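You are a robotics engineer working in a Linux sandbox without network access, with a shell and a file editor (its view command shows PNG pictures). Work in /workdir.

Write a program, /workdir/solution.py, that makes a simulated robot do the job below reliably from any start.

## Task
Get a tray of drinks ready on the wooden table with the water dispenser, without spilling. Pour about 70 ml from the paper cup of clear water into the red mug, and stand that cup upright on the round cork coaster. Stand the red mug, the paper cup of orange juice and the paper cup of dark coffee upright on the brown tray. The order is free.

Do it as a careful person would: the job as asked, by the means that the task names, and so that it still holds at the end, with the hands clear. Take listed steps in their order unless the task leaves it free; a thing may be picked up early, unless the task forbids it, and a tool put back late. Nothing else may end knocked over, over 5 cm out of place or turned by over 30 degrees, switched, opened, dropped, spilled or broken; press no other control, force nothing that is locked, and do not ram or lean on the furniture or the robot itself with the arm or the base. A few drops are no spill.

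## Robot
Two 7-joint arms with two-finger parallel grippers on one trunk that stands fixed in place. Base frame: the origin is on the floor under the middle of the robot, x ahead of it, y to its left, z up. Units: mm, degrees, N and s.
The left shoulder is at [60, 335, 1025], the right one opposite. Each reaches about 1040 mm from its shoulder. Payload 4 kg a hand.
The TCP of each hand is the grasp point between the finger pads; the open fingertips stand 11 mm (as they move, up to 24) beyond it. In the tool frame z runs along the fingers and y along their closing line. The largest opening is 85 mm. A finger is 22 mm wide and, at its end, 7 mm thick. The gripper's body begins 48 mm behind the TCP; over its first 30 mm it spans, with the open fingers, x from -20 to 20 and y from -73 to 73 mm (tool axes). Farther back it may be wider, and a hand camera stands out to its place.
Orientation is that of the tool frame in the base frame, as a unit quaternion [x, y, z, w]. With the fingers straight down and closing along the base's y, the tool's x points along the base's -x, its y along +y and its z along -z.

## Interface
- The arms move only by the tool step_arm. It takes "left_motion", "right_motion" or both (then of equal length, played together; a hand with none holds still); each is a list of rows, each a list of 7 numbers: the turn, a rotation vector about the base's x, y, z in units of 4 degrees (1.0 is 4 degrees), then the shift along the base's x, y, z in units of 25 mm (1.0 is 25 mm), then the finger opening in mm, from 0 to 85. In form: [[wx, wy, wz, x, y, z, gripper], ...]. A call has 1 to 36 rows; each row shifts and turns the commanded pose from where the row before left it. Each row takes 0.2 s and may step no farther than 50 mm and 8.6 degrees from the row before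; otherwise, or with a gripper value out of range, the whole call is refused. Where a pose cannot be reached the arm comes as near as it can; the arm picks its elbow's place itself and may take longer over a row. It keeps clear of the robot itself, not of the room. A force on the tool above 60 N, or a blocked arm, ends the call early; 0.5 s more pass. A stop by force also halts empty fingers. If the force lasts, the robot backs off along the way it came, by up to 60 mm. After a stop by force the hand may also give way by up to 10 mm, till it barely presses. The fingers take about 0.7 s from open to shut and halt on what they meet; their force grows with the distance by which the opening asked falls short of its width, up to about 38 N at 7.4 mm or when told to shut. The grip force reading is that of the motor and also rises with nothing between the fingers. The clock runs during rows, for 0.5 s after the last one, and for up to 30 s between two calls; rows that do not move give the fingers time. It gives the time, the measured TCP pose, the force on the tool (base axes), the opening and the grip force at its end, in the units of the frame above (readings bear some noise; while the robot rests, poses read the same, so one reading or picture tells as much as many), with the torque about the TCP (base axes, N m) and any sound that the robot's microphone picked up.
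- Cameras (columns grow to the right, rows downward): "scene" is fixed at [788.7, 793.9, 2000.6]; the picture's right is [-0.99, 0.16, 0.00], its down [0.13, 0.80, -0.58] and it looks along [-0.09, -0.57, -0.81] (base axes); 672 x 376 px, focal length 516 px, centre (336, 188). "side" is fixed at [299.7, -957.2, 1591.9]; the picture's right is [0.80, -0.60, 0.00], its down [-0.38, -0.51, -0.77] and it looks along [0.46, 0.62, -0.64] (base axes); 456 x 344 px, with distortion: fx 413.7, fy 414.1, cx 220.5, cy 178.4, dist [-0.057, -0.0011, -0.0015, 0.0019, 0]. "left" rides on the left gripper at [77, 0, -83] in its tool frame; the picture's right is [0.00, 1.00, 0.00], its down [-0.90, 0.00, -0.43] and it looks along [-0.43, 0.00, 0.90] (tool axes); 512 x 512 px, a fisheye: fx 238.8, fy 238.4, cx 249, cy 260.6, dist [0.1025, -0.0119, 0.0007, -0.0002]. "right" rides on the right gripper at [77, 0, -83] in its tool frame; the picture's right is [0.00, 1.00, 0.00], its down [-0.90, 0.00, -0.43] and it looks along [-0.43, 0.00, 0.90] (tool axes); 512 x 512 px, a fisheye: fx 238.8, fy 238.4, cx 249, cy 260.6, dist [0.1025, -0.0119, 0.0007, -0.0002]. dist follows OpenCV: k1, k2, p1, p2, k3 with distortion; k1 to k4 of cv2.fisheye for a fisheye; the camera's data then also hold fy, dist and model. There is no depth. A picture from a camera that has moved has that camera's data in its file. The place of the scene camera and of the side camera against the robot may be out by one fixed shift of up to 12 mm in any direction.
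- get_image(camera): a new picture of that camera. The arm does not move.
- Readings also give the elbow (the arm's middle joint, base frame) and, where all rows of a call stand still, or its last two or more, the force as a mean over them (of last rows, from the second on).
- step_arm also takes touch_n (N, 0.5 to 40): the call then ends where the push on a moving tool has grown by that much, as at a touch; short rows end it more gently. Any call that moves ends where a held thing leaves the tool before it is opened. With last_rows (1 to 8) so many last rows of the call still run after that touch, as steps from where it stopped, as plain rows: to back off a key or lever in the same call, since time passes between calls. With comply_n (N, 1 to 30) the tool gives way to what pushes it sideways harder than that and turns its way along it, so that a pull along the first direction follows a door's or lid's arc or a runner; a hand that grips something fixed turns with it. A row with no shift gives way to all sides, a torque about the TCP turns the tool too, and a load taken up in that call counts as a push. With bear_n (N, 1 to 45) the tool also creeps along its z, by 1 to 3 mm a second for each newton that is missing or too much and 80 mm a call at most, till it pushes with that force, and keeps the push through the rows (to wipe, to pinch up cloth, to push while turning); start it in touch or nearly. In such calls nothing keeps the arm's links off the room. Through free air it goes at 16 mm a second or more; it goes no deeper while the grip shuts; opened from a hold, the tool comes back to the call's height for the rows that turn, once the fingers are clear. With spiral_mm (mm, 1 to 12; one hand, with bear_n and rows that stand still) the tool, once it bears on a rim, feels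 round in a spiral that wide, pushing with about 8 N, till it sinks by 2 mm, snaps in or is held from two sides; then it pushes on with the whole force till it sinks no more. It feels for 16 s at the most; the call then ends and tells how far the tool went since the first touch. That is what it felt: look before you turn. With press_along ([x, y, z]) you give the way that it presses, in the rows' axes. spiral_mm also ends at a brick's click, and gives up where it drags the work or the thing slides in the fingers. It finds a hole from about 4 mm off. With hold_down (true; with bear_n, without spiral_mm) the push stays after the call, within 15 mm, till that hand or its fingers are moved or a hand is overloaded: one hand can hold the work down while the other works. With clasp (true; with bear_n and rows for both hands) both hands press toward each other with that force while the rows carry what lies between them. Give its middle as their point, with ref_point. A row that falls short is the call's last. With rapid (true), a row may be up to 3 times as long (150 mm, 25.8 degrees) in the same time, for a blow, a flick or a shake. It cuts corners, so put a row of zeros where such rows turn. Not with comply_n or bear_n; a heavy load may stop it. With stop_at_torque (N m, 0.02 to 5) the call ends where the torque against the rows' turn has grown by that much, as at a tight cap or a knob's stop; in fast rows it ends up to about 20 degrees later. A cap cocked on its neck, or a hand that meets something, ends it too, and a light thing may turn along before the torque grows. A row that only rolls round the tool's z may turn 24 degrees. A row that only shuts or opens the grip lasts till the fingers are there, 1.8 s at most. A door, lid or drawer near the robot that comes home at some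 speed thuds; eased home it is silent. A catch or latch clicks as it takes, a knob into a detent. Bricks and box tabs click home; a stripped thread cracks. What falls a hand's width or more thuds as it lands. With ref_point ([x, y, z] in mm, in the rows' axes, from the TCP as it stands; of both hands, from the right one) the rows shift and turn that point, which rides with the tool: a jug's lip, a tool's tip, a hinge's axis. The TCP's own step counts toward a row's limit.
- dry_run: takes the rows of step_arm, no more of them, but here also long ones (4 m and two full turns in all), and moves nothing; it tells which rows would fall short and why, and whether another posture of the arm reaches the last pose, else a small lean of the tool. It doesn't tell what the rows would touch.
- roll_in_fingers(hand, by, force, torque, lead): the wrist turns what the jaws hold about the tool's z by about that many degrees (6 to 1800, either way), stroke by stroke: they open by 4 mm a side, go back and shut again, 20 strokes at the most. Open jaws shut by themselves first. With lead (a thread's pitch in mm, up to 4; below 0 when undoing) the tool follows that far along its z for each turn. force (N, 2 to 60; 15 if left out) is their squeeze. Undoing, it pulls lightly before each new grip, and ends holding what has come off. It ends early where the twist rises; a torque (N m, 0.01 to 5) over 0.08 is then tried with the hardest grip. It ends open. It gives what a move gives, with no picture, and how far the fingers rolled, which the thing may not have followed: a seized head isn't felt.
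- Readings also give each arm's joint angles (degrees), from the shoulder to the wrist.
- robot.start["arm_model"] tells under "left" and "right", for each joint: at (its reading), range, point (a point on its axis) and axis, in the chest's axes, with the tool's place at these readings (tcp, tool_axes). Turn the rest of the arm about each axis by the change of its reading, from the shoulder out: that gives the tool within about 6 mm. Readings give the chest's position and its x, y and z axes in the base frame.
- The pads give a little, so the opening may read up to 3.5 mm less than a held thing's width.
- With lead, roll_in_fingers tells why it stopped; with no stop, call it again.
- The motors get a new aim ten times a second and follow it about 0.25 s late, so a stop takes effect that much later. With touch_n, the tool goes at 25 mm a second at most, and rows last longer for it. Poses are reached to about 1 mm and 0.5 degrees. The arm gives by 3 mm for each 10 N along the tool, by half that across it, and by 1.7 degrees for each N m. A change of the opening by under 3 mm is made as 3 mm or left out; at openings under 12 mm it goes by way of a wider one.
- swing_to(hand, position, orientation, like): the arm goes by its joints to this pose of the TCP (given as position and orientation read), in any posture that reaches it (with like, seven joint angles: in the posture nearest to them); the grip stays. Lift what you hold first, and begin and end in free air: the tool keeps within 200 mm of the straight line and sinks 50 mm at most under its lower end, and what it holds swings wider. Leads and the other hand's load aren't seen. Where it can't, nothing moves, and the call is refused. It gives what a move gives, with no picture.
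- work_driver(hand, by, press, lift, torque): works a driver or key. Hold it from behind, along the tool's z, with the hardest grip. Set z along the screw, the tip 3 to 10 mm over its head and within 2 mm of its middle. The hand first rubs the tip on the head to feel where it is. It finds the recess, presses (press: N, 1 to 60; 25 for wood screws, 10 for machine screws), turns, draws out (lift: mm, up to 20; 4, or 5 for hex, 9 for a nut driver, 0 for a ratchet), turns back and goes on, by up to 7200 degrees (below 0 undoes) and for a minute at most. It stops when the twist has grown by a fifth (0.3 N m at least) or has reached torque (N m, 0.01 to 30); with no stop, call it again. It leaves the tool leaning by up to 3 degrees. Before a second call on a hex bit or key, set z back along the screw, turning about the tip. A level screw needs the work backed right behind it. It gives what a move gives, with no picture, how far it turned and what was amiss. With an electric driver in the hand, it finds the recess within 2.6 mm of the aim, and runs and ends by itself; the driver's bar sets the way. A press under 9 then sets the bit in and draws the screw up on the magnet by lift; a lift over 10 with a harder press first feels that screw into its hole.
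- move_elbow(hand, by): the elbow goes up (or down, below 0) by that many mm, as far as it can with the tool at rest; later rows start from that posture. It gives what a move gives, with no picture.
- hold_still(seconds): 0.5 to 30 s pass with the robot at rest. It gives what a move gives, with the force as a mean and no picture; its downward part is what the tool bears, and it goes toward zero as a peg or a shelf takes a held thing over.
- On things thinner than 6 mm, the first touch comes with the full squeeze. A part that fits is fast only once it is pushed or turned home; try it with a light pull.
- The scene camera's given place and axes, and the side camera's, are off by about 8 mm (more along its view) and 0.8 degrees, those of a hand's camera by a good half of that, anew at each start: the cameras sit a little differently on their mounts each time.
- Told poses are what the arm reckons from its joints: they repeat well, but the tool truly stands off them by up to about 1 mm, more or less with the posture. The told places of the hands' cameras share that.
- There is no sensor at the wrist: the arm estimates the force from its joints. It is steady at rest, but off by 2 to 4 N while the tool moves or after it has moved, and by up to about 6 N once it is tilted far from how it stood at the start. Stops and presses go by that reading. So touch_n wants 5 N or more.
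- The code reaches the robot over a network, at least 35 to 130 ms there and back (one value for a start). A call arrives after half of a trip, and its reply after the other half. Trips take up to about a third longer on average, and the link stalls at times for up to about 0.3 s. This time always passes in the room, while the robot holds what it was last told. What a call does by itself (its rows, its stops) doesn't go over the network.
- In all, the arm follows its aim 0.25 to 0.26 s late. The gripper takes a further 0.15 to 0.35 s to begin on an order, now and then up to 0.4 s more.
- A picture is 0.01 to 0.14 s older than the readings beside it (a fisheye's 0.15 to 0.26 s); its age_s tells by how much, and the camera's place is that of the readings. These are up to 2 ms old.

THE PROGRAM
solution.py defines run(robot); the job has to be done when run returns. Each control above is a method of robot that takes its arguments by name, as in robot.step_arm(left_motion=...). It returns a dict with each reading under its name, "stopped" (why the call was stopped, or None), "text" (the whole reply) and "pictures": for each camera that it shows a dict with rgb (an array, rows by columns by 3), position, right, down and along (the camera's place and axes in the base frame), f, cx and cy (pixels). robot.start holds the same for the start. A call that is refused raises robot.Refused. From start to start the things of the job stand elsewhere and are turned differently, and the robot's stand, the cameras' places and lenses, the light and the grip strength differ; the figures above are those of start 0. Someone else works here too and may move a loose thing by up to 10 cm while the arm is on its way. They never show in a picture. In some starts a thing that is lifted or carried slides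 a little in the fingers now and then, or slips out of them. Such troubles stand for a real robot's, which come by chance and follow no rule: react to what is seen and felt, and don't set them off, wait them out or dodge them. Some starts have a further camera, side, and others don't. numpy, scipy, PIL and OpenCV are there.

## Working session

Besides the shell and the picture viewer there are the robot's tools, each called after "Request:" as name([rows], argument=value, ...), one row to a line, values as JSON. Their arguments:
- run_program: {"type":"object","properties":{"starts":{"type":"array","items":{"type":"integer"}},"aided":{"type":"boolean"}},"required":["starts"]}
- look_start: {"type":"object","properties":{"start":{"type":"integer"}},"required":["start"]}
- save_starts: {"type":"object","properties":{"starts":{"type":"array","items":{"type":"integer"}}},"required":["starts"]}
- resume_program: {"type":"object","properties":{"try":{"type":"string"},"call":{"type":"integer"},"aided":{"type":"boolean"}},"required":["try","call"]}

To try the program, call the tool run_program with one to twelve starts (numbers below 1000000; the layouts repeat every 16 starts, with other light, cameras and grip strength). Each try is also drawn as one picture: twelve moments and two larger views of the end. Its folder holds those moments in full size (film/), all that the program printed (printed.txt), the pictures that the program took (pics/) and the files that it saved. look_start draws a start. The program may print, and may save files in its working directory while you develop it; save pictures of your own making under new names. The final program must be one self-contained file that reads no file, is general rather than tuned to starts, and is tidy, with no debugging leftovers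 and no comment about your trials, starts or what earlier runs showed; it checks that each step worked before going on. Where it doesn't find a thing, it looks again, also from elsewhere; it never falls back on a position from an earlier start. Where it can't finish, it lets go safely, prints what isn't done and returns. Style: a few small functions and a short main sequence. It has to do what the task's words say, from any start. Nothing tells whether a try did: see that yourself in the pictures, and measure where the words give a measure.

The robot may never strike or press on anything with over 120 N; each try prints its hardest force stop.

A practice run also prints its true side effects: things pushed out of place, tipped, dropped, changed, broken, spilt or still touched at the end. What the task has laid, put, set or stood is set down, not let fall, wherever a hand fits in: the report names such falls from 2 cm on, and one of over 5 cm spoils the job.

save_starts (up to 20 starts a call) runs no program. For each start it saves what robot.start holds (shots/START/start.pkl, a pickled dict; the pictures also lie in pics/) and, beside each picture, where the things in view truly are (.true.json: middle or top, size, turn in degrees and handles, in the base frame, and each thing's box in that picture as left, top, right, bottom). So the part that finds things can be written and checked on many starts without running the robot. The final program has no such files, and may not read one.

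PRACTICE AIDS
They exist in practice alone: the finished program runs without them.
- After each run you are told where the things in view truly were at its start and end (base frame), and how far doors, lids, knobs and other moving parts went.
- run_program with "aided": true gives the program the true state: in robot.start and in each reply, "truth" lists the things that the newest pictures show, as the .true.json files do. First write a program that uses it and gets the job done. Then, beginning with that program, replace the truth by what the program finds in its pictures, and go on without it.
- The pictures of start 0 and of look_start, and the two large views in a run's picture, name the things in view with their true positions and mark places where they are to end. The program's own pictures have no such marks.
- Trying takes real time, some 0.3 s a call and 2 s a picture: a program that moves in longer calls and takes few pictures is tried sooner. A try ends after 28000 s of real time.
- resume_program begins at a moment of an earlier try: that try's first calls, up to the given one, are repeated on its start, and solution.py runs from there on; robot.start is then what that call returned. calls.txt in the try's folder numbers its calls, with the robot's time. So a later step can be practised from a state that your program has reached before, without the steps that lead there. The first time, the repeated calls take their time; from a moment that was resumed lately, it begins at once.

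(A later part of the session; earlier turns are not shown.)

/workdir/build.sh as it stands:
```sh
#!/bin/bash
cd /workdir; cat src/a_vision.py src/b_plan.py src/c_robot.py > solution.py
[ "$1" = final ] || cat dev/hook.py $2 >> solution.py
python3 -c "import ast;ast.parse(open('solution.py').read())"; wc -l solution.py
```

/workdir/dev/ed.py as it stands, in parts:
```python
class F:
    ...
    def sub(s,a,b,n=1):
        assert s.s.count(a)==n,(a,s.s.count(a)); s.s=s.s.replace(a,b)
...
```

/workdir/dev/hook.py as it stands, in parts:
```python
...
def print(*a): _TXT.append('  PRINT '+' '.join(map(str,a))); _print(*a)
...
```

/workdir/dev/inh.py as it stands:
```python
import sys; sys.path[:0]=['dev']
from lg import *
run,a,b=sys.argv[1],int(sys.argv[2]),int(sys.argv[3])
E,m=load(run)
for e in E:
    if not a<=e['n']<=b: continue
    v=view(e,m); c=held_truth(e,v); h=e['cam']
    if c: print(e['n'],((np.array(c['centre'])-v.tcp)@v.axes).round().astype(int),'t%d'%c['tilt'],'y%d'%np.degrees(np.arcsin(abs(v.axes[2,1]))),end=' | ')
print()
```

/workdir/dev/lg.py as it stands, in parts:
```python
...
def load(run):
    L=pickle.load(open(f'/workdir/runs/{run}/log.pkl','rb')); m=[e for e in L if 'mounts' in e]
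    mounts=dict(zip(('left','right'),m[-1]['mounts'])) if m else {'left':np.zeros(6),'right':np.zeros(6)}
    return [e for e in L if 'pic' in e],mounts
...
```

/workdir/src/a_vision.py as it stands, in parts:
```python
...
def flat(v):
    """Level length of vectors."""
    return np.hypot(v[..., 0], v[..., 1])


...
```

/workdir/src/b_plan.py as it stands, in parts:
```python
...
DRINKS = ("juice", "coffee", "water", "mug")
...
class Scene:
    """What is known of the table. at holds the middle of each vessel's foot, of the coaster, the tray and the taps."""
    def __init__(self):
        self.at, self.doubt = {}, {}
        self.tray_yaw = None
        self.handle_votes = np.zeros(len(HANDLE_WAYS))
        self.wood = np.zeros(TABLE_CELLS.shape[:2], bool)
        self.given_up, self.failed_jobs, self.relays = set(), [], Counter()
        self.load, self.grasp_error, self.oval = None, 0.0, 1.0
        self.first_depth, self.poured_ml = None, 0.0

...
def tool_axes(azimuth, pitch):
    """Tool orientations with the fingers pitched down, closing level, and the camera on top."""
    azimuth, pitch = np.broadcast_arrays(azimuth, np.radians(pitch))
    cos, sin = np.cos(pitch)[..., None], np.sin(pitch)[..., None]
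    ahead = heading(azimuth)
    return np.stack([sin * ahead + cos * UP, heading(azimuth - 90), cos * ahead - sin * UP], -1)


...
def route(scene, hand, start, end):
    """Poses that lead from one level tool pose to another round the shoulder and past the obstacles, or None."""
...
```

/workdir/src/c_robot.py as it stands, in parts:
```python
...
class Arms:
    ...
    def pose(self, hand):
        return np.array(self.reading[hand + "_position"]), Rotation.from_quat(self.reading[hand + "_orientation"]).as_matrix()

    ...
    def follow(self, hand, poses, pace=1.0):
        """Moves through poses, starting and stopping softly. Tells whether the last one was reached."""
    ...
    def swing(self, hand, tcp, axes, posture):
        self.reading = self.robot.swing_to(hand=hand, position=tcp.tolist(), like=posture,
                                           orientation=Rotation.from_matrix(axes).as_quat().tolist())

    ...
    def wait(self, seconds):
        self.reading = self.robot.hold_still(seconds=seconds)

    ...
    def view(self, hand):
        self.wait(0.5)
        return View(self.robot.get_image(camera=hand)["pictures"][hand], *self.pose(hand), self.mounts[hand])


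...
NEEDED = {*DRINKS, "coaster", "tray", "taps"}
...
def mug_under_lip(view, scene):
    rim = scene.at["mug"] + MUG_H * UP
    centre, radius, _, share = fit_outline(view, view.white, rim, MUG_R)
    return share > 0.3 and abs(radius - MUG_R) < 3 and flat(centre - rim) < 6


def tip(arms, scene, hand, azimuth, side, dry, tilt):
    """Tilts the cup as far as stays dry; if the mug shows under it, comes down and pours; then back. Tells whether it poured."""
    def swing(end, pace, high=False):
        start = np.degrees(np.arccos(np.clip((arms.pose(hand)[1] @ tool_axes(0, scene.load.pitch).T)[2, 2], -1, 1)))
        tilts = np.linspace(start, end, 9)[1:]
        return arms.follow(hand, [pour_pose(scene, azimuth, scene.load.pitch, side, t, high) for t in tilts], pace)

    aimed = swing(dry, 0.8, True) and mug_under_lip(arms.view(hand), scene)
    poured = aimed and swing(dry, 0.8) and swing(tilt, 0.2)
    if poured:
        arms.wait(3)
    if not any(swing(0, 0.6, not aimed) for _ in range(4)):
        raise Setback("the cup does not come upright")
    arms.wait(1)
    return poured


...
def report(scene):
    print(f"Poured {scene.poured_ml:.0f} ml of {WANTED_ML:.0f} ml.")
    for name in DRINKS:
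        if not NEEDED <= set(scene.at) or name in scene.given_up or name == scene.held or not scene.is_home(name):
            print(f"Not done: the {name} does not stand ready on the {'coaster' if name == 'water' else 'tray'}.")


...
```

View /workdir/runs/045_start1008/film.png

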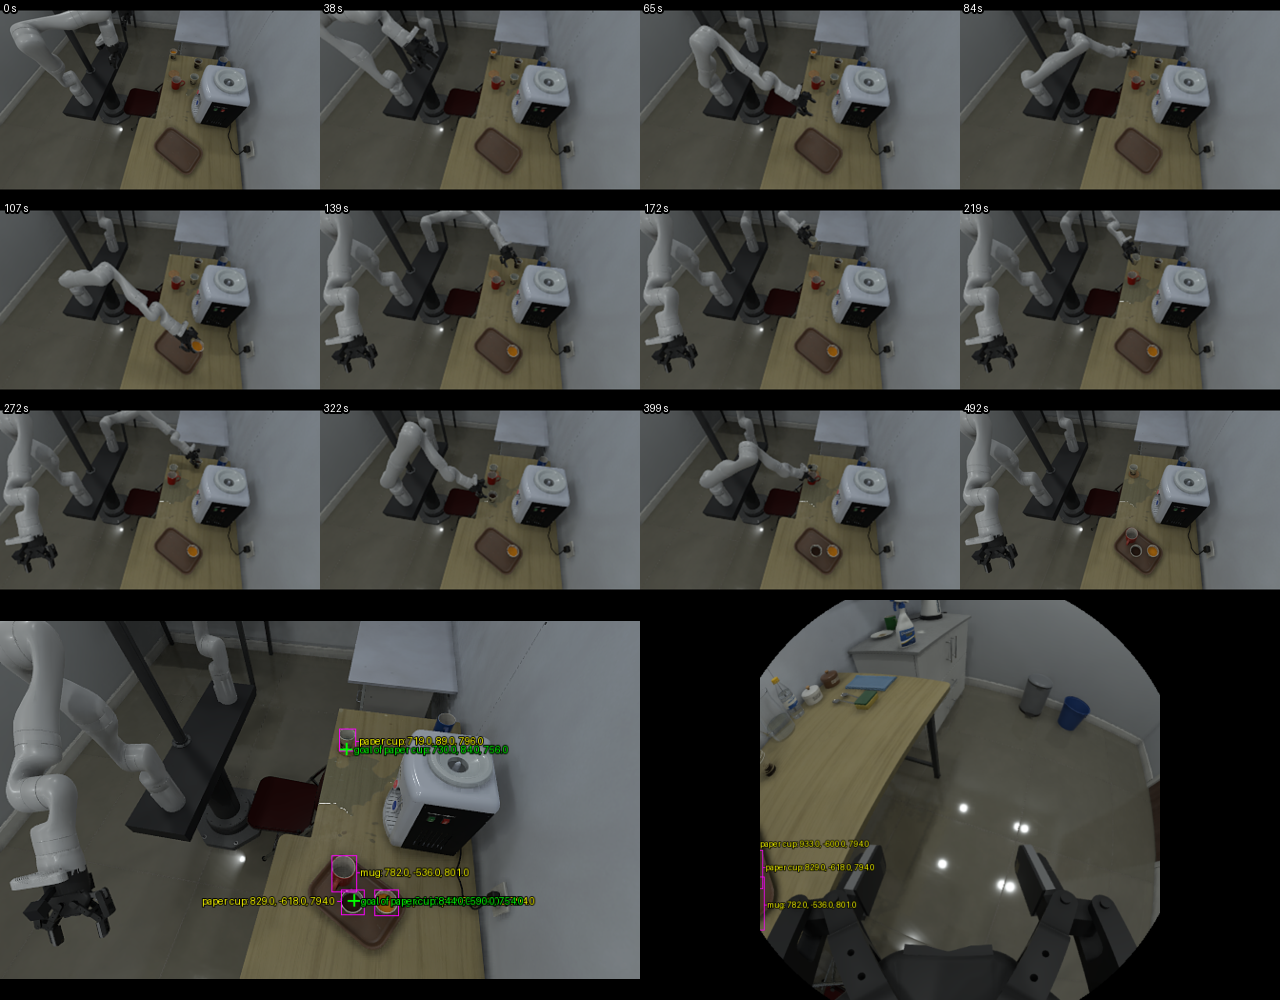

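```bash
cd /workdir; cp solution.py /workdir/dev/final_v1.py; python3 dev/ml.py 045 | cut -c1-170; awk '$1>=72 && $1<=150 {printf "%s:%s:%s ", $1,$2,substr($4,1,4)}' runs/045_start1008/calls.txt; ls runs/045_start1008/pics/*.png | xargs -n1 basename | tr '\n' ' ' | sed 's/.png//g' | cut -c1-700
```

```text
045_start1000 69(0.99) 69(1.00) 71(1.00) | Setback: the water cannot be lifted with this grip / Poured 67 ml of 70 ml.
045_start1001 66(1.00) 67(1.00) 64(1.00) | Poured 69 ml of 70 ml.
045_start1002 72(0.99) 72(0.99) 71(0.99) | Poured 68 ml of 70 ml.
045_start1003 74(1.00) 73(1.00) 72(1.00) | Poured 68 ml of 70 ml.
045_start1004 67(0.99) 69(0.99) 70(1.00) 70(1.00) | Poured 70 ml of 70 ml.
045_start1005 71(0.99) 72(1.00) 71(1.00) | Poured 70 ml of 70 ml.
045_start1006 74(1.00) 73(0.99) | Poured 72 ml of 70 ml.
045_start1007 70(0.94) 71(0.97) 67(0.96) | Poured 67 ml of 70 ml.
045_start1008  | Poured 70 ml of 70 ml.
045_start1009 63(1.00) 63(0.99) 63(1.00) | Poured 65 ml of 70 ml.
72:129.6:swin 73:129.8:dry_ 74:134.4:step 75:139.0:step 76:140.2:hold 77:140.3:get_ 78:142.4:step 79:143.6:hold 80:143.7:get_ 81:146.8:step 82:147.9:hold 83:148.0:get_ 84:149.6:step 85:151.0:step 86:152.1:hold 87:153.3:hold 88:154.4:hold 89:155.5:hold 90:156.6:hold 91:156.8:get_ 92:158.6:step 93:159.7:hold 94:159.8:get_ 95:162.5:step 96:163.6:hold 97:163.7:get_ 98:165.3:hold 99:165.4:get_ 100:167.1:hold 101:167.2:get_ 102:167.9:dry_ 103:171.1:step 104:172.3:hold 105:172.4:get_ 106:173.0:dry_ 107:175.7:step 108:176.8:hold 109:177.9:hold 110:179.0:hold 111:180.2:hold 112:181.3:hold 113:181.4:get_ 114:181.9:dry_ 115:185.5:step 116:187.8:step 117:188.9:hold 118:189.0:get_ 119:191.0:step 120:197.2:step 121:200.8:hold 122:205.5:step 123:207.1:hold 124:208.2:hold 125:208.3:get_ 126:210.1:hold 127:210.2:get_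 128:210.8:dry_ 129:214.4:step 130:215.5:hold 131:215.6:get_ 132:216.2:dry_ 133:219.5:step 134:220.6:hold 135:220.7:get_ 136:223.3:step 137:224.4:hold 138:224.6:get_ 139:226.4:step 140:227.6:hold 141:227.7:get_ 142:229.6:step 143:231.7:step 144:232.8:hold 145:232.9:get_ 146:235.0:step 147:236.1:hold 148:236.2:get_ 149:236.7:dry_ 150:243.9:step 000_left 000_right 000_scene 000_side 009_left 013_left 019_right 023_right 027_right 037_right 040_right 044_right 053_right 057_right 060_right 066_right 071_right 074_right 078_right 083_right 086_right 096_left 099_left 103_left 112_left 115_left 118_left 121_left 123_left 127_left 136_left 142_left 151_left 153_left 157_left 162_left 165_left 168_left 173_left 176_left 184_left 188_left 191_left 200_left 203_left 206_left 210_left 214_left 217_left 221_left 224_left 233_right 237_right 240_right 248_right 252_right 255_right 259_right 263_right 268_right 271_right 278_right 282_right 286_right 293_right 296_right 300_right 307_right 310_right 313_right 317_right 322_right 326_right 329_
```

```bash
cd /workdir && cat > dev/pv.py <<'E'
import sys,glob,cv2,numpy as np,json
run=sys.argv[1]; ims=[]
for n in sys.argv[2:]:
    f=glob.glob('runs/%s/pics/%03d_*.png'%(run,int(n)))[0]; im=cv2.imread(f); im=(255*(im/255)**.8*1.15).clip(0,255).astype(np.uint8)
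    im=cv2.resize(im,(400,400),interpolation=cv2.INTER_AREA); cv2.putText(im,n+' '+str(np.round(json.load(open(f[:-3]+'json'))['position']).astype(int)),(3,14),0,.5,(0,255,255)); ims.append(im)
ims+=[ims[0]*0]*(-len(ims)%3); cv2.imwrite('dev/v.png',np.vstack([np.hstack(ims[j:j+3]) for j in range(0,len(ims),3)]))
E
python3 dev/pv.py 045_start1008 123 127 136 142 151 157
```

```text
(no output)
```

View /workdir/dev/v.png

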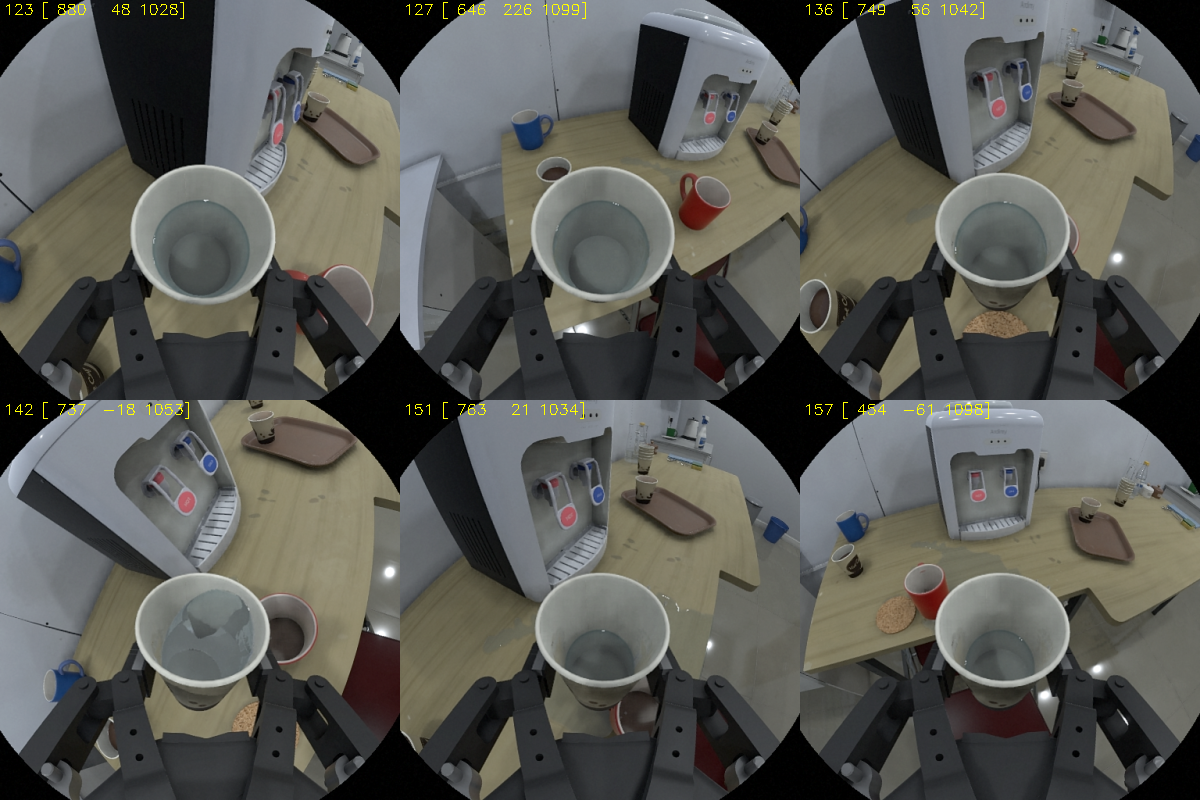

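```bash
cd /workdir && python3 - <<'E'
import sys; sys.path.insert(0,'dev')
from ed import F
with F('c_robot.py') as f:
    f.sub('''    """Tilts the cup as far as stays dry; if the mug shows under it, comes down and pours; then back. Tells whether it poured."""
''','''    """Tilts the cup as far as stays dry, comes down, pours and turns it back. Tells whether it poured.

    The mug has to show under the lip before the cup comes down, before the water runs and after it has run.
    """
''')
    f.sub('''    aimed = swing(dry, 0.8, True) and mug_under_lip(arms.view(hand), scene)
    poured = aimed and swing(dry, 0.8) and swing(tilt, 0.2)
    if poured:
        arms.wait(3)
''','''    aimed = all(swing(dry, 0.8, high) and mug_under_lip(arms.view(hand), scene) for high in (True, False))
    poured = aimed and swing(tilt, 0.2)
    if poured:
        arms.wait(3)
        scene.missed |= swing(dry, 0.6) and not mug_under_lip(arms.view(hand), scene)
''')
    f.sub('''    for name in DRINKS:
        if not NEEDED <= set(scene.at) or name in scene.given_up''','''    if scene.missed:
        print("Not sure: the mug did not show under the cup after pouring, so water may have gone beside it.")
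    for name in DRINKS:
        if not NEEDED <= set(scene.at) or name in scene.given_up''')
with F('b_plan.py') as f:
    f.sub("self.first_depth, self.poured_ml = None, 0.0","self.first_depth, self.poured_ml, self.missed = None, 0.0, False")
E
./build.sh dev; cat dev/jump.py; python3 dev/jump.py 040 044 | cut -c1-200
```

```text
1346 solution.py
"""true jumps of things that no hand was holding"""
import sys,glob,pickle,numpy as np
for f in sorted(sum((glob.glob('runs/%s*/log.pkl'%p) for p in sys.argv[1:]),[])):
    try: L=[e for e in pickle.load(open(f,'rb')) if isinstance(e,dict) and e.get('truth')]
    except Exception: continue
    known=[]; out=[]; 
    for k,e in enumerate(L):
        tcp=np.array(e['last'][e['cam']+'_position']); held=e['last'][e['cam']+'_finger_gap']<83
        for t in e['truth']:
            if t['name'] not in('paper cup','mug','coaster','tray'): continue
            p=np.array(t.get('centre',t.get('top')))
            if not any(n==t['name'] and np.linalg.norm((p-q)[:2])<15 for n,q in known):
                if k>5 and not(held and np.linalg.norm(p-tcp)<90): out.append('%d:%s%s tcp%s'%(e['n'],t['name'],p.astype(int).tolist(),tcp.astype(int).tolist()))
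                known.append((t['name'],p))
    if out: print(f[5:-8],*out[:3])
040_start334 293:paper cup[945, -885, 842] tcp[621, -615, 940]
040_start402 58:paper cup[645, -1335, 842] tcp[325, -1018, 827]
040_start407 34:mug[1100, 282, 797] tcp[679, 320, 808] 56:paper cup[995, -885, 842] tcp[926, -538, 950]
040_start409 56:paper cup[945, -885, 842] tcp[747, -570, 942]
040_start410 34:mug[1100, 232, 797] tcp[660, 289, 808] 251:paper cup[995, -935, 842] tcp[803, -596, 937]
040_start415 58:paper cup[695, -1385, 842] tcp[397, -1063, 830]
044_start403 236:paper cup[995, -835, 842] tcp[734, -512, 953]
044_start404 33:mug[1100, 332, 797] tcp[697, 323, 808]
044_start406 159:paper cup[995, -885, 842] tcp[663, -585, 828] 184:mug[991, 30, 797] tcp[968, 27, 823]
044_start408 31:mug[1050, 282, 797] tcp[611, 251, 864]
044_start413 63:paper cup[995, -935, 842] tcp[752, -573, 939]
```

Request:
run_program(starts=[1008,416,432], aided=true)

```text
start 1008: the program ran to its end; ended at 518 s after 341 calls; force stops 0; side effects: none; picture: runs/046_start1008/film.png
truly, at the start (base frame, mm): paper cup middle [908.0, 17.0, 790.0], turned -60.0 degrees; mug middle [780.0, -55.0, 797.0], turned 4.0 degrees; coaster top [729.0, 84.0, 756.0], turned -154.0 degrees; tray top [844.0, -590.0, 754.0], turned -29.0 degrees; paper cup middle [691.0, 304.0, 790.0], turned -19.0 degrees; paper cup middle [932.0, 214.0, 790.0], turned 147.0 degrees
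truly, at the end (base frame, mm): paper cup middle [716.0, 89.0, 796.0], turned -40.0 degrees; mug middle [806.0, -528.0, 801.0], turned -26.0 degrees; coaster top [729.0, 84.0, 756.0], turned -154.0 degrees; tray top [844.0, -590.0, 754.0], turned -29.0 degrees; paper cup middle [934.0, -599.0, 794.0], turned -88.0 degrees; paper cup middle [826.0, -620.0, 794.0], turned 86.0 degrees
truly, parts that move: cold tap lever turns from 0 (shut) to 13 (open) degrees: -0 at the start, -0 to -0 on the way, -0 at the end; dispenser power switch turns from -12 (shut) to 12 (open) degrees: -12 at the start, -12 to -12 on the way, -12 at the end; dispenser heat switch turns from -12 (shut) to 12 (open) degrees: -12 at the start, -12 to -12 on the way, -12 at the end; hot tap lever turns from 0 (shut) to 13 (open) degrees: -0 at the start, -0 to -0 on the way, -0 at the end
Poured 69 ml of 70 ml.

start 416: the program ran to its end; ended at 742 s after 483 calls; force stops 0; side effects: cup tipped; spilled 120 ml or g; cup was dropped, not set down; something was spilt; picture: runs/046_start416/film.png
truly, at the start (base frame, mm): paper cup middle [908.0, 17.0, 790.0], turned -60.0 degrees; mug middle [780.0, -55.0, 797.0], turned 4.0 degrees; coaster top [729.0, 84.0, 756.0], turned -154.0 degrees; tray top [844.0, -590.0, 754.0], turned -29.0 degrees; paper cup middle [691.0, 304.0, 790.0], turned -19.0 degrees; paper cup middle [932.0, 214.0, 790.0], turned 147.0 degrees
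truly, at the end (base frame, mm): paper cup middle [733.0, 83.0, 796.0], turned -34.0 degrees; mug middle [839.0, -632.0, 801.0], turned -38.0 degrees; coaster top [729.0, 84.0, 756.0], turned -154.0 degrees; tray top [844.0, -590.0, 754.0], turned -29.0 degrees; paper cup middle [934.0, -599.0, 794.0], turned -89.0 degrees; paper cup middle [376.0, 463.0, 29.0], turned 106.0 degrees
truly, parts that move: cold tap lever turns from 0 (shut) to 13 (open) degrees: -0 at the start, -0 to -0 on the way, -0 at the end; dispenser power switch turns from -12 (shut) to 12 (open) degrees: -12 at the start, -12 to -12 on the way, -12 at the end; dispenser heat switch turns from -12 (shut) to 12 (open) degrees: -12 at the start, -12 to -12 on the way, -12 at the end; hot tap lever turns from 0 (shut) to 13 (open) degrees: -0 at the start, -0 to -0 on the way, -0 at the end
Setback: the coffee has left the fingers
Poured 69 ml of 70 ml.
Not done: the coffee does not stand ready on the tray.

start 432: the program ran to its end; ended at 482 s after 332 calls; force stops 0; side effects: none; picture: runs/046_start432/film.png
truly, at the start (base frame, mm): paper cup middle [908.0, 17.0, 790.0], turned -60.0 degrees; mug middle [780.0, -55.0, 797.0], turned 4.0 degrees; coaster top [729.0, 84.0, 756.0], turned -154.0 degrees; tray top [844.0, -590.0, 754.0], turned -29.0 degrees; paper cup middle [691.0, 304.0, 790.0], turned -19.0 degrees; paper cup middle [932.0, 214.0, 790.0], turned 147.0 degrees; coaster middle [729.0, 84.0, 753.0], turned -154.0 degrees
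truly, at the end (base frame, mm): paper cup middle [728.0, 83.0, 796.0], turned -39.0 degrees; mug middle [807.0, -526.0, 801.0], turned -26.0 degrees; coaster top [729.0, 84.0, 756.0], turned -154.0 degrees; tray top [844.0, -590.0, 754.0], turned -29.0 degrees; paper cup middle [935.0, -600.0, 794.0], turned -89.0 degrees; paper cup middle [827.0, -621.0, 794.0], turned 87.0 degrees
truly, parts that move: cold tap lever turns from 0 (shut) to 13 (open) degrees: -0 at the start, -0 to -0 on the way, -0 at the end; dispenser power switch turns from -12 (shut) to 12 (open) degrees: -12 at the start, -12 to -12 on the way, -12 at the end; dispenser heat switch turns from -12 (shut) to 12 (open) degrees: -12 at the start, -12 to -12 on the way, -12 at the end; hot tap lever turns from 0 (shut) to 13 (open) degrees: -0 at the start, -0 to -0 on the way, -0 at the end
Poured 70 ml of 70 ml.
```

```bash
cd /workdir; python3 dev/jump.py 046 | cut -c1-250; grep -h UNDERLIP runs/046*/log.txt | sed 's/  > UNDERLIP//' | tr '\n' '|'; echo; python3 dev/cl.py 046_start416 | grep -A0 coffee | cut -c1-400
```

```text
046_start1008 56:paper cup[1045, -935, 842] tcp[929, -600, 938] 77:mug[1150, 232, 797] tcp[863, 62, 919] 121:mug[738, -20, 797] tcp[785, 0, 893]
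046_start416 59:paper cup[1045, -935, 842] tcp[933, -598, 938] 80:mug[1150, 232, 797] tcp[858, 59, 919] 249:paper cup[420, 388, 30] tcp[605, -431, 991]
046_start432 56:paper cup[1045, -935, 842] tcp[933, -598, 939] 77:mug[1150, 232, 797] tcp[857, 56, 919]
 True [1.5 2.5 0. ] r38.8 sh0.61| False [0. 0. 0.] r39.0 sh0.00| True [-0.1  0.6  0. ] r38.8 sh0.67| True [-0.4 -0.4  0. ] r38.8 sh0.67| True [-0.1 -0.3  0. ] r39.0 sh0.67| True [0.8 1.5 0. ] r38.5 sh0.67| True [0.7 1.4 0. ] r38.5 sh0.71| True [0.5 1.6 0. ] r38.5 sh0.68| True [0.5 1.5 0. ] r38.5 sh0.71| True [0.7 1.5 0. ] r38.6 sh0.65| True [0.6 1.5 0. ] r38.6 sh0.65| True [0.5 2.2 0. ] r38.2 sh0.60| True [0.4 1.7 0. ] r38.3 sh0.67| True [0.5 1.6 0. ] r38.5 sh0.67| True [0.5 1.5 0. ] r38.5 sh0.76| True [0.4 1.2 0. ] r38.4 sh0.74| True [0.5 1.5 0. ] r38.5 sh0.69|
170 JOB left coffee p40 az-10 [ 750. -250. 750.] c43 | 
215 JOB right coffee p40 az10 [ 826.4 -621.1 754. ] c0 | 226 stop 1 (right) LEFT | 247 heard: thud | 248 heard: thud, thud | 261 PRINT Setback: the coffee has left the fingers | 
414 JOB right mug p40 az20 [ 826.2 -620.3 754. ] c100 | 483 PRINT Poured 69 ml of 70 ml. | 483 PRINT Not done: the coffee does not stand ready on the tray.
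```

```bash
cd /workdir && python3 dev/cl.py 046_start416 170 200 | cut -c1-1100; echo; python3 dev/cl.py 046_start416 215 252 q | cut -c1-2200; python3 dev/inh.py 046_start416 175 252; sed -n '/^247 /,/^248 /p' runs/046_start416/log.txt | cut -c1-260
```

```text
JOB left coffee p40 az-10 [ 750. -250. 750.] c43 | 171 t274.1 approach[877,226,934] F[0,7,1] g85.1/0.0 | note coffee[931.7 214.9 750. ] other mug[1151.1 251. 750. ] handle 4 | 174 t277.3 approach[877,225,865] g85.1/0.1 | note coffee[931.8 214.5 750. ] handle 4 | 177 t281.1 approach[932,214,809] g85.1/0.1 | inhand coffee [ 0.3 -0.5 19.4] 1.02 | 180 t283.8 grip[932,214,809] g69.9/0.0 | 181 t285.7 grip[932,214,809] g60.5/2.3 | h 60.5/2.4,60.5/2.4,60.5/2.2,60.5/2.6,60.5/2.2 | inhand coffee [ 0.7 -0.1 19.5] 0.91 | 188 t292.9 carry[931,214,824] F[0,6,-2] g60.5/2.5 | h 60.5/2.0 | inhand coffee [ 0.9 -0.1 19.2] 0.91 | 191 t296.6 carry[932,214,935] g60.5/1.9 | h 60.5/2.4 | inhand coffee [ 1.2 0. 19. ] 0.91 | 195 t302.2 travel[751,-250,934] F[0,6,-1] g60.5/2.4 | h 60.5/2.0 | inhand coffee [ 0.1 -0.1 19.3] 0.91 | 198 t305.9 lower[750,-251,824] g60.5/1.7 | h 60.5/1.7 | inhand coffee [ 0.1 -0.1 19. ] 0.91

JOB right coffee p40 az10 [ 826.4 -621.1 754. ] c0 | 216 t336.2 approach[695,-258,934] g85.1/0.1 q[-2,32,-9,112,1,-14,5] | note coaster[727.9 85.2 756. ] coffee[ 750.1 -249. 750. ] mug[759.8 -56.5 750. ] handle 4 | 219 t339.4 approach[695,-259,865] g85.1/0.1 q[-2,40,-8,115,2,-24,6] | note coffee[ 750.4 -248.8 750. ] mug[759.8 -56.5 750. ] tray[ 843.9 -589.6 754. ] handle 4 | 222 t343.3 approach[751,-249,809] g85.1/0.0 q[0,51,-7,104,2,-24,6] | inhand coffee [ 0.5 0.3 18.5] 1.02 | 225 t346.0 grip[751,-250,808] g70.4/0.1 q[0,51,-8,104,2,-25,6] | 226 t348.3 grip[750,-250,808] g61.2/4.8 q[0,51,-7,104,2,-25,6] | STOP 1 (right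 hand) LEFT | h 62.3/3.3,69.7/0.1,55.2/9.8,61.2/2.0,61.2/1.1,61.2/1.3,61.2/0.6,61.2/1.4 | inhand coffee [ 2.7 0.6 20.3] 0.94 | 236 t358.5 carry[751,-248,823] g61.2/1.2 q[0,49,-7,104,1,-23,6] | h 61.2/1.3 | inhand coffee [ 2.9 0.6 20.6] 0.94 | 239 t362.2 carry[751,-250,933] g61.2/1.2 q[-1,37,-8,102,1,-8,5] | h 61.2/1.1 | inhand coffee [ 2.6 0.7 20.3] 0.94 | 243 t366.0 travel[716,-334,990] g61.2/0.7 q[22,28,24,106,-14,-1,-1] | h 61.2/1.6 | note juice[ 933. -598.6 754. ] mug[759.8 -56.5 750. ] handle 4 | 247 t371.0 travel[606,-432,991] g60.0/0.1 q[-74,40,-68,114,22,8,26] | heard: thud | h 60.0/0.1 | heard: thud, thud | note coaster[727.9 85.2 756. ] juice[ 933. -598.6 754. ] mug[759.8 -56.5 750. ] tray[ 843.9 -588.7 754. ] handle 4 | 251 t376.0 travel[827,-621,936] g60.0/0.1 q[-23,49,-3,73,5,8,-3]
179 [-15   0  12] t0 y0 | 187 [-14   0  12] t0 y0 | 190 [-14   0  13] t0 y0 | 193 [-15   0  12] t0 y0 | 197 [-14   0  12] t0 y0 | 200 [-14  -1  13] t0 y0 | 203 [-14   0  13] t0 y0 | 224 [-14   0  13] t0 y0 | 235 [-12   0  14] t0 y0 | 238 [-12   0  13] t0 y0 | 241 [-12   0  13] t1 y0 | 245 [-12   0  12] t1 y0 | 
247 371.0 step_arm right [606.0, -431.9, 991.2] F[-1.1, 2.1, 1.6] gap 60.0/0.1 q[-74, 40, -68, 114, 22, 8, 26] e1353  ['travel:876', 'look_for:967']
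     ! heard: thud
248 372.0 hold 60.0/0.1
```

```bash
cd /workdir && grep -E "^(45|53) " runs/033_start334/log.txt | cut -c1-130; python3 - <<'E'
import sys; sys.path[:0]=['/workdir/dev']
from lg import *
E,m=load('046_start416')
for e in E:
    if e['n'] in(245,249): v=view(e,m); print(e['n'],v.tcp,v.azimuth)
E
cat > dev/e_rep3.py <<'E'
MODE=0
def _run(robot):
    arms,scene=Arms(robot),Scene(); h='right'; arms.opening[h]=60.0; scene.at['taps']=np.array([931.,-232,889])
    def say(t):
        r=arms.reading; tcp,B=arms.pose(h); c=[t for t in r.get('truth') or [] if t['name']=='paper cup' and 'centre' in t]
        c=c and min(c,key=lambda t:flat(np.array(t['centre'])-tcp))
        print(t,r['t'],tcp.round(),c and (((np.array(c['centre'])-tcp)@B).round(),c['tilt']),r[h+'_finger_gap'],r[h+'_gripper_force'],np.round(r[h+'_joint angles']).astype(int),r['stopped'] and 'STOP')
    say('start'); path=route(scene,h,arms.pose(h),(np.array([605.,-431,990]),tool_axes(AZ,40)))
    if MODE: arms.follow(h,path,MODE); say('end'); return
    for k,p in enumerate(path): arms.follow(h,[p]); say(k)
E
```

```text
45 89.8 step_arm left [768.9, 58.5, 918.9] F[-1.1, 3.4, 0.3] gap 55.6/2.5 q[17, 45, -7, 78, 18, 18, -16] e1323  ['carry:1043', 'li
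53 97.7 step_arm left [575.4, 300.7, 989.9] F[-0.7, 4.1, 0.4] gap 56.1/0.1 q[-59, 30, -65, 114, 15, 18, 22] e1392 stopped in row 1
245 [ 716.3 -333.8  990. ] -9.651920257687337
249 [ 605.9 -431.8  991.1] 19.83948682935184
```

```bash
cd /workdir && sed -i 's/tool_axes(AZ,40)/tool_axes(20,40)/' dev/e_rep3.py && ./build.sh dev dev/e_rep3.py
```

```text
1356 solution.py
```

Request:
resume_program(try="046_start416", call=246, aided=true)

```text
start 416: the program ran to its end; ended at 382 s after 12 calls; force stops 0; side effects: cup is still touched; picture: runs/047_start416/film.png
truly, at the start (base frame, mm): paper cup middle [908.0, 17.0, 790.0], turned -60.0 degrees; mug middle [780.0, -55.0, 797.0], turned 4.0 degrees; coaster top [729.0, 84.0, 756.0], turned -154.0 degrees; tray top [844.0, -590.0, 754.0], turned -29.0 degrees; paper cup middle [691.0, 304.0, 790.0], turned -19.0 degrees; paper cup middle [932.0, 214.0, 790.0], turned 147.0 degrees
truly, at the end (base frame, mm): paper cup middle [733.0, 83.0, 796.0], turned -34.0 degrees; mug middle [780.0, -55.0, 797.0], turned 4.0 degrees; coaster top [729.0, 84.0, 756.0], turned -154.0 degrees; tray top [844.0, -590.0, 754.0], turned -29.0 degrees; paper cup middle [934.0, -599.0, 794.0], turned -89.0 degrees; paper cup middle [605.0, -431.0, 971.0], turned 126.0 degrees; serving tray middle [844.0, -590.0, 761.0], turned -29.0 degrees; cold tap lever middle [943.0, -279.0, 913.0], turned to -0.0 degrees (shut 0.0, open 13.0); hot tap lever middle [943.0, -185.0, 913.0], turned to -0.0 degrees (shut 0.0, open 13.0); dispenser power switch middle [1027.0, -375.0, 990.0], turned to -12.0 degrees (shut -12.0, open 12.0)
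truly, parts that move: cold tap lever turns from 0 (shut) to 13 (open) degrees: -0 at the start, -0 to -0 on the way, -0 at the end; hot tap lever turns from 0 (shut) to 13 (open) degrees: -0 at the start, -0 to -0 on the way, -0 at the end; dispenser power switch turns from -12 (shut) to 12 (open) degrees: -12 at the start, -12 to -12 on the way, -12 at the end
start 367.7 [ 716. -334.  990.] (array([-12.,   0.,  12.]), 1) 61.2 1.0 [ 22  28  24 106 -14  -1  -1] None
0 368.9 [ 715. -346.  991.] (array([-13.,   0.,  12.]), 1) 61.2 1.1 [ 15  27  17 106 -11  -2   1] None
1 370.1 [ 711. -357.  990.] (array([-13.,   0.,  12.]), 2) 61.2 1.0 [  1  26   4 107  -7  -3   4] None
2 371.4 [ 706. -367.  989.] (array([-13.,  -0.,  13.]), 2) 61.2 1.0 [ -6  26  -2 108  -4  -3   5] None
3 372.6 [ 701. -376.  991.] (array([-13.,  -0.,  12.]), 2) 61.2 1.2 [-18  26 -14 108   1  -3   7] None
4 373.7 [ 692. -386.  990.] (array([-12.,   0.,  13.]), 2) 61.2 1.3 [-26  27 -22 109   4  -3   8] None
5 374.9 [ 684. -394.  990.] (array([-12.,   0.,  12.]), 2) 61.2 0.9 [-34  28 -30 109   8  -2  10] None
6 376.1 [ 673. -401.  990.] (array([-13.,   0.,  13.]), 2) 61.2 1.6 [-43  29 -38 110  11  -1  12] None
7 377.2 [ 662. -410.  990.] (array([-13.,   0.,  12.]), 3) 61.2 1.3 [-51  31 -46 111  14   0  15] None
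8 378.4 [ 650. -414.  990.] (array([-14.,   1.,  13.]), 2) 61.2 1.3 [-56  33 -51 112  16   1  18] None
9 379.6 [ 635. -421.  990.] (array([-14.,   0.,  13.]), 2) 61.2 1.3 [-64  36 -59 112  18   4  21] None
10 380.8 [ 622. -427.  991.] (array([-14.,  -0.,  12.]), 3) 61.2 0.9 [-69  38 -63 112  20   7  23] None
11 382.0 [ 604. -431.  990.] (array([-14.,   0.,  12.]), 3) 61.2 0.7 [-74  40 -68 114  21   9  26] None
```

```bash
cd /workdir && cat > dev/shake.py <<'E'
import sys,glob,re; sys.path[:0]=['dev']
from lg import *
R=[]
for d in sorted(sum((glob.glob('runs/%s*'%p) for p in sys.argv[1:]),[])):
    L=[e for e in pickle.load(open(d+'/log.pkl','rb')) if 'pic' in e]; steps={}; t0=0
    for l in open(d+'/log.txt'):
        m=re.match(r"(\d+) ([\d.]+) (\w+)",l)
        if m and m[3]=='step_arm': steps[int(m[1])]=(float(m[2])-t0,re.findall(r"'(\w+):",l))
        if m: t0=float(m[2])
    def st(e):
        h=e['cam']; tcp=np.array(e['last'][h+'_position']); B=Rotation.from_quat(e['last'][h+'_orientation']).as_matrix()
        c=[t for t in e['truth'] if t['name']=='paper cup' and 'centre' in t]; c=c and min(c,key=lambda t:np.linalg.norm(np.array(t['centre'])-tcp))
        return tcp,B,c and (np.array(c['centre'])-tcp)@B,c and c['tilt'],np.array(e['last'][h+'_joint angles']),e['last'][h+'_finger_gap']
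    for a,b in zip(L,L[1:]):
        S=[s for n,s in steps.items() if a['n']<n<b['n']]
        if a['cam']!=b['cam'] or len(S)!=1 or S[0][1][0]!='travel': continue
        A,B=st(a),st(b)
        if not 50<A[5]<64 or not len(A[2]) or np.linalg.norm(A[2])>40: continue
        T=max(S[0][0]-1.4,.5); slide=np.linalg.norm(B[2]-A[2]) if len(B[2]) else 99
        R.append((abs(B[4]-A[4])[[0,2]].max()/T,np.linalg.norm(B[0]-A[0])/T,min(slide,99),abs(B[3]-A[3]) if len(B[2]) else 0,abs(B[4]-A[4])[2]/T,d[5:8]+'/'+d[14:],b['n']))
X=np.array([r[:5] for r in R]); moved=(X[:,2]>2.3)|(X[:,3]>2.5)
for k,edges in ((0,(0,10,20,30,40,99)),(4,(0,5,10,20,30,99)),(1,(0,60,90,120,999))):
    print(('j1/j3 rate','tcp speed',0,0,'j3 rate')[k],' '.join('%d-%d: %d/%d'%(lo,hi,moved[(X[:,k]>=lo)&(X[:,k]<hi)].sum(),((X[:,k]>=lo)&(X[:,k]<hi)).sum()) for lo,hi in zip(edges,edges[1:])))
print(' | '.join('%s:%d j%.0f j3 %.0f v%.0f s%.0f t%d'%(*r[5:],r[0],r[4],r[1],r[2],r[3]) for r,m in zip(R,moved) if m))
E
python3 dev/shake.py 028 029 030 031 032 033 040 044 046
```

```text
j1/j3 rate 0-10: 5/82 10-20: 7/102 20-30: 11/92 30-40: 9/56 40-99: 2/45
j3 rate 0-5: 5/87 5-10: 5/58 10-20: 7/91 20-30: 11/85 30-99: 6/56
tcp speed 0-60: 3/47 60-90: 4/51 90-120: 6/71 120-999: 21/208
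028/1:55 j21 j3 20 v105 s3 t4 | 028/14:83 j24 j3 24 v54 s2 t3 | 028/14:180 j47 j3 39 v139 s3 t1 | 028/5:52 j32 j3 32 v159 s7 t1 | 029/100:51 j8 j3 4 v143 s4 t3 | 029/100:195 j31 j3 31 v148 s2 t3 | 029/100:199 j23 j3 17 v144 s4 t2 | 029/102:56 j23 j3 15 v80 s6 t3 | 029/104:52 j29 j3 29 v165 s2 t1 | 029/104:143 j32 j3 29 v108 s2 t2 | 029/114:55 j23 j3 1 v175 s4 t1 | 029/115:56 j13 j3 13 v62 s1 t4 | 030/205:52 j8 j3 8 v156 s4 t1 | 030/205:119 j23 j3 19 v124 s2 t3 | 030/206:125 j24 j3 24 v56 s4 t4 | 030/206:273 j14 j3 2 v159 s3 t4 | 030/215:143 j35 j3 35 v63 s3 t3 | 033/334:59 j32 j3 24 v133 s99 t1 | 033/334:395 j34 j3 24 v125 s7 t4 | 040/334:293 j37 j3 25 v133 s6 t2 | 040/402:99 j9 j3 9 v132 s13 t0 | 040/402:206 j41 j3 27 v125 s4 t6 | 040/407:56 j24 j3 21 v139 s3 t2 | 040/407:240 j14 j3 6 v124 s3 t4 | 040/409:111 j28 j3 23 v100 s2 t3 | 044/404:55 j5 j3 0 v93 s3 t3 | 044/404:186 j27 j3 27 v124 s4 t2 | 044/406:52 j9 j3 9 v147 s3 t2 | 044/412:56 j16 j3 5 v81 s3 t1 | 046/1008:105 j11 j3 11 v112 s2 t6 | 046/1008:113 j16 j3 16 v121 s5 t6 | 046/416:59 j14 j3 6 v134 s3 t1 | 046/416:149 j38 j3 38 v100 s2 t1 | 046/416:249 j38 j3 37 v59 s99 t1
```

```bash
cd /workdir && python3 - <<'E'
s=open('dev/e_rep3.py').read()
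s=s[:s.index("    say('start')")]+'''    say('start'); a=arms.pose(h); b=(np.array([605.,-431,990]),tool_axes(20,40))
    for k,pace in enumerate((.3,.3,.5,.5,.7,.7,1,1,1,1,1,1)):
        arms.follow(h,route(scene,h,arms.pose(h),(b,a)[k%2]),pace); say(pace)
        if arms.reading[h+'_finger_gap']<60.3: break
'''
s=s.replace("print(t,r['t'],tcp.round(),","print(t,r['t'],").replace("np.round(r[h+'_joint angles']).astype(int)","np.round(r[h+'_joint angles']).astype(int)[[0,2]]")
open('dev/e_rep3.py','w').write(s)
E
./build.sh dev dev/e_rep3.py
```

```text
1357 solution.py
```

Request:
resume_program(try="046_start416", call=246, aided=true)

```text
start 416: the program ran to its end; ended at 406 s after 12 calls; force stops 0; side effects: cup tipped; spilled 120 ml or g; cup was dropped, not set down; something was spilt; picture: runs/048_start416/film.png
truly, at the start (base frame, mm): paper cup middle [908.0, 17.0, 790.0], turned -60.0 degrees; mug middle [780.0, -55.0, 797.0], turned 4.0 degrees; coaster top [729.0, 84.0, 756.0], turned -154.0 degrees; tray top [844.0, -590.0, 754.0], turned -29.0 degrees; paper cup middle [691.0, 304.0, 790.0], turned -19.0 degrees; paper cup middle [932.0, 214.0, 790.0], turned 147.0 degrees
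truly, at the end (base frame, mm): paper cup middle [733.0, 83.0, 796.0], turned -34.0 degrees; mug middle [780.0, -55.0, 797.0], turned 4.0 degrees; coaster top [729.0, 84.0, 756.0], turned -154.0 degrees; tray top [844.0, -590.0, 754.0], turned -29.0 degrees; paper cup middle [934.0, -599.0, 794.0], turned -89.0 degrees; paper cup middle [594.0, 639.0, 29.0], turned -58.0 degrees; cold tap lever middle [943.0, -279.0, 913.0], turned to -0.0 degrees (shut 0.0, open 13.0); hot tap lever middle [943.0, -185.0, 913.0], turned to -0.0 degrees (shut 0.0, open 13.0); drip grille middle [947.0, -232.0, 776.0], turned -90.0 degrees; drip tray middle [946.0, -232.0, 767.0], turned -90.0 degrees; serving tray middle [844.0, -590.0, 761.0], turned -29.0 degrees; water dispenser middle [1056.0, -232.0, 933.0], turned -90.0 degrees
truly, parts that move: cold tap lever turns from 0 (shut) to 13 (open) degrees: -0 at the start, -0 to -0 on the way, -0 at the end; hot tap lever turns from 0 (shut) to 13 (open) degrees: -0 at the start, -0 to -0 on the way, -0 at the end
start 367.7 (array([-12.,   0.,  12.]), 1) 61.2 1.0 [22 24] None
0.3 372.5 (array([-14.,   0.,  13.]), 2) 61.2 1.1 [-74 -68] None
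0.3 377.1 (array([-13.,   0.,  12.]), 2) 61.2 1.1 [21 23] None
0.5 380.2 (array([-15.,   0.,  13.]), 3) 61.2 1.7 [-74 -68] None
0.5 383.2 (array([-14.,  -0.,  12.]), 3) 61.2 1.0 [20 23] None
0.7 386.6 (array([ 12., 269., 320.]), 0) 70.4 0.3 [-74 -68] None
0.7 389.4 (array([ 18., 227., 323.]), 0) 60.7 0.1 [21 23] None
1 392.1 (array([ 11., 269., 321.]), 0) 60.7 0.1 [-74 -68] None
1 394.8 (array([ 16., 228., 322.]), 0) 60.7 0.0 [20 23] None
1 397.6 (array([ 10., 271., 319.]), 0) 60.7 0.1 [-74 -69] None
1 400.2 (array([ 17., 225., 324.]), 0) 60.7 0.1 [22 24] None
1 403.0 (array([ 12., 270., 319.]), 0) 60.7 0.2 [-74 -68] None
1 405.6 (array([ 16., 227., 323.]), 0) 60.7 0.0 [21 24] None
```

```bash
cd /workdir && ls runs/048_start416/film | tr '\n' ' '; python3 dev/cl.py 048_start416 1 12 q | cut -c1-1100; python3 - <<'E'
import cv2,glob,numpy as np
im=cv2.imread('runs/048_start416/film.png'); im=(255*(im/255)**.75*1.1).clip(0,255).astype(np.uint8); cv2.imwrite('dev/v.png',im[200:1000,:])
E
```

```text
00_367s.png 01_367s.png 02_367s.png 03_387s.png 04_387s.png 05_387s.png 06_387s.png 07_387s.png 08_387s.png 09_406s.png 10_406s.png 11_406s.png 1 t372.5 _run[605,-431,991] g61.2/1.1 q[-74,40,-68,114,22,9,25] | PRINT 0.3 372.5 (array([-14., 0., 13.]), 2) 61.2 1.1 [-74 -68] None | 2 t377.1 _run[717,-334,991] g61.2/1.1 q[21,28,23,106,-14,-2,0] | PRINT 0.3 377.1 (array([-13., 0., 12.]), 2) 61.2 1.1 [21 23] None | 3 t380.2 _run[605,-431,990] g61.2/1.7 q[-74,40,-68,114,23,8,24] | PRINT 0.5 380.2 (array([-15., 0., 13.]), 3) 61.2 1.7 [-74 -68] None | 4 t383.2 _run[717,-334,990] g61.2/1.0 q[20,28,23,106,-12,-1,-2] | PRINT 0.5 383.2 (array([-14., -0., 12.]), 3) 61.2 1.0 [20 23] None | 5 t386.6 _run[605,-431,990] g70.4/0.3 q[-74,40,-68,114,24,8,23] | heard: thud | PRINT 0.7 386.6 (array([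 12., 269., 320.]), 0) 70.4 0.3 [-74 -68] None | 6 t389.4 _run[716,-334,990] g60.7/0.1 q[21,28,23,106,-11,-1,-4] | heard: thud | PRINT 0.7 389.4 (array([ 18., 227., 323.]), 0) 60.7 0.1 [21 23] None | 7 t392.1 _run[604,-432,990] g60.7/0.1 q[-74,40,-68,114,25,9,23] | PRINT 1 392.1 (array([ 11., 269., 321.]), 0) 60.7 0.1 [-74 -68] None | 8 t394.8 _run[716,-334,990] g60.7/0.0 q[20,28,23,106,-10,-1,-4] | PRINT 1 394.8 (array([ 16., 228., 322.]), 0) 60.7 0.0
```

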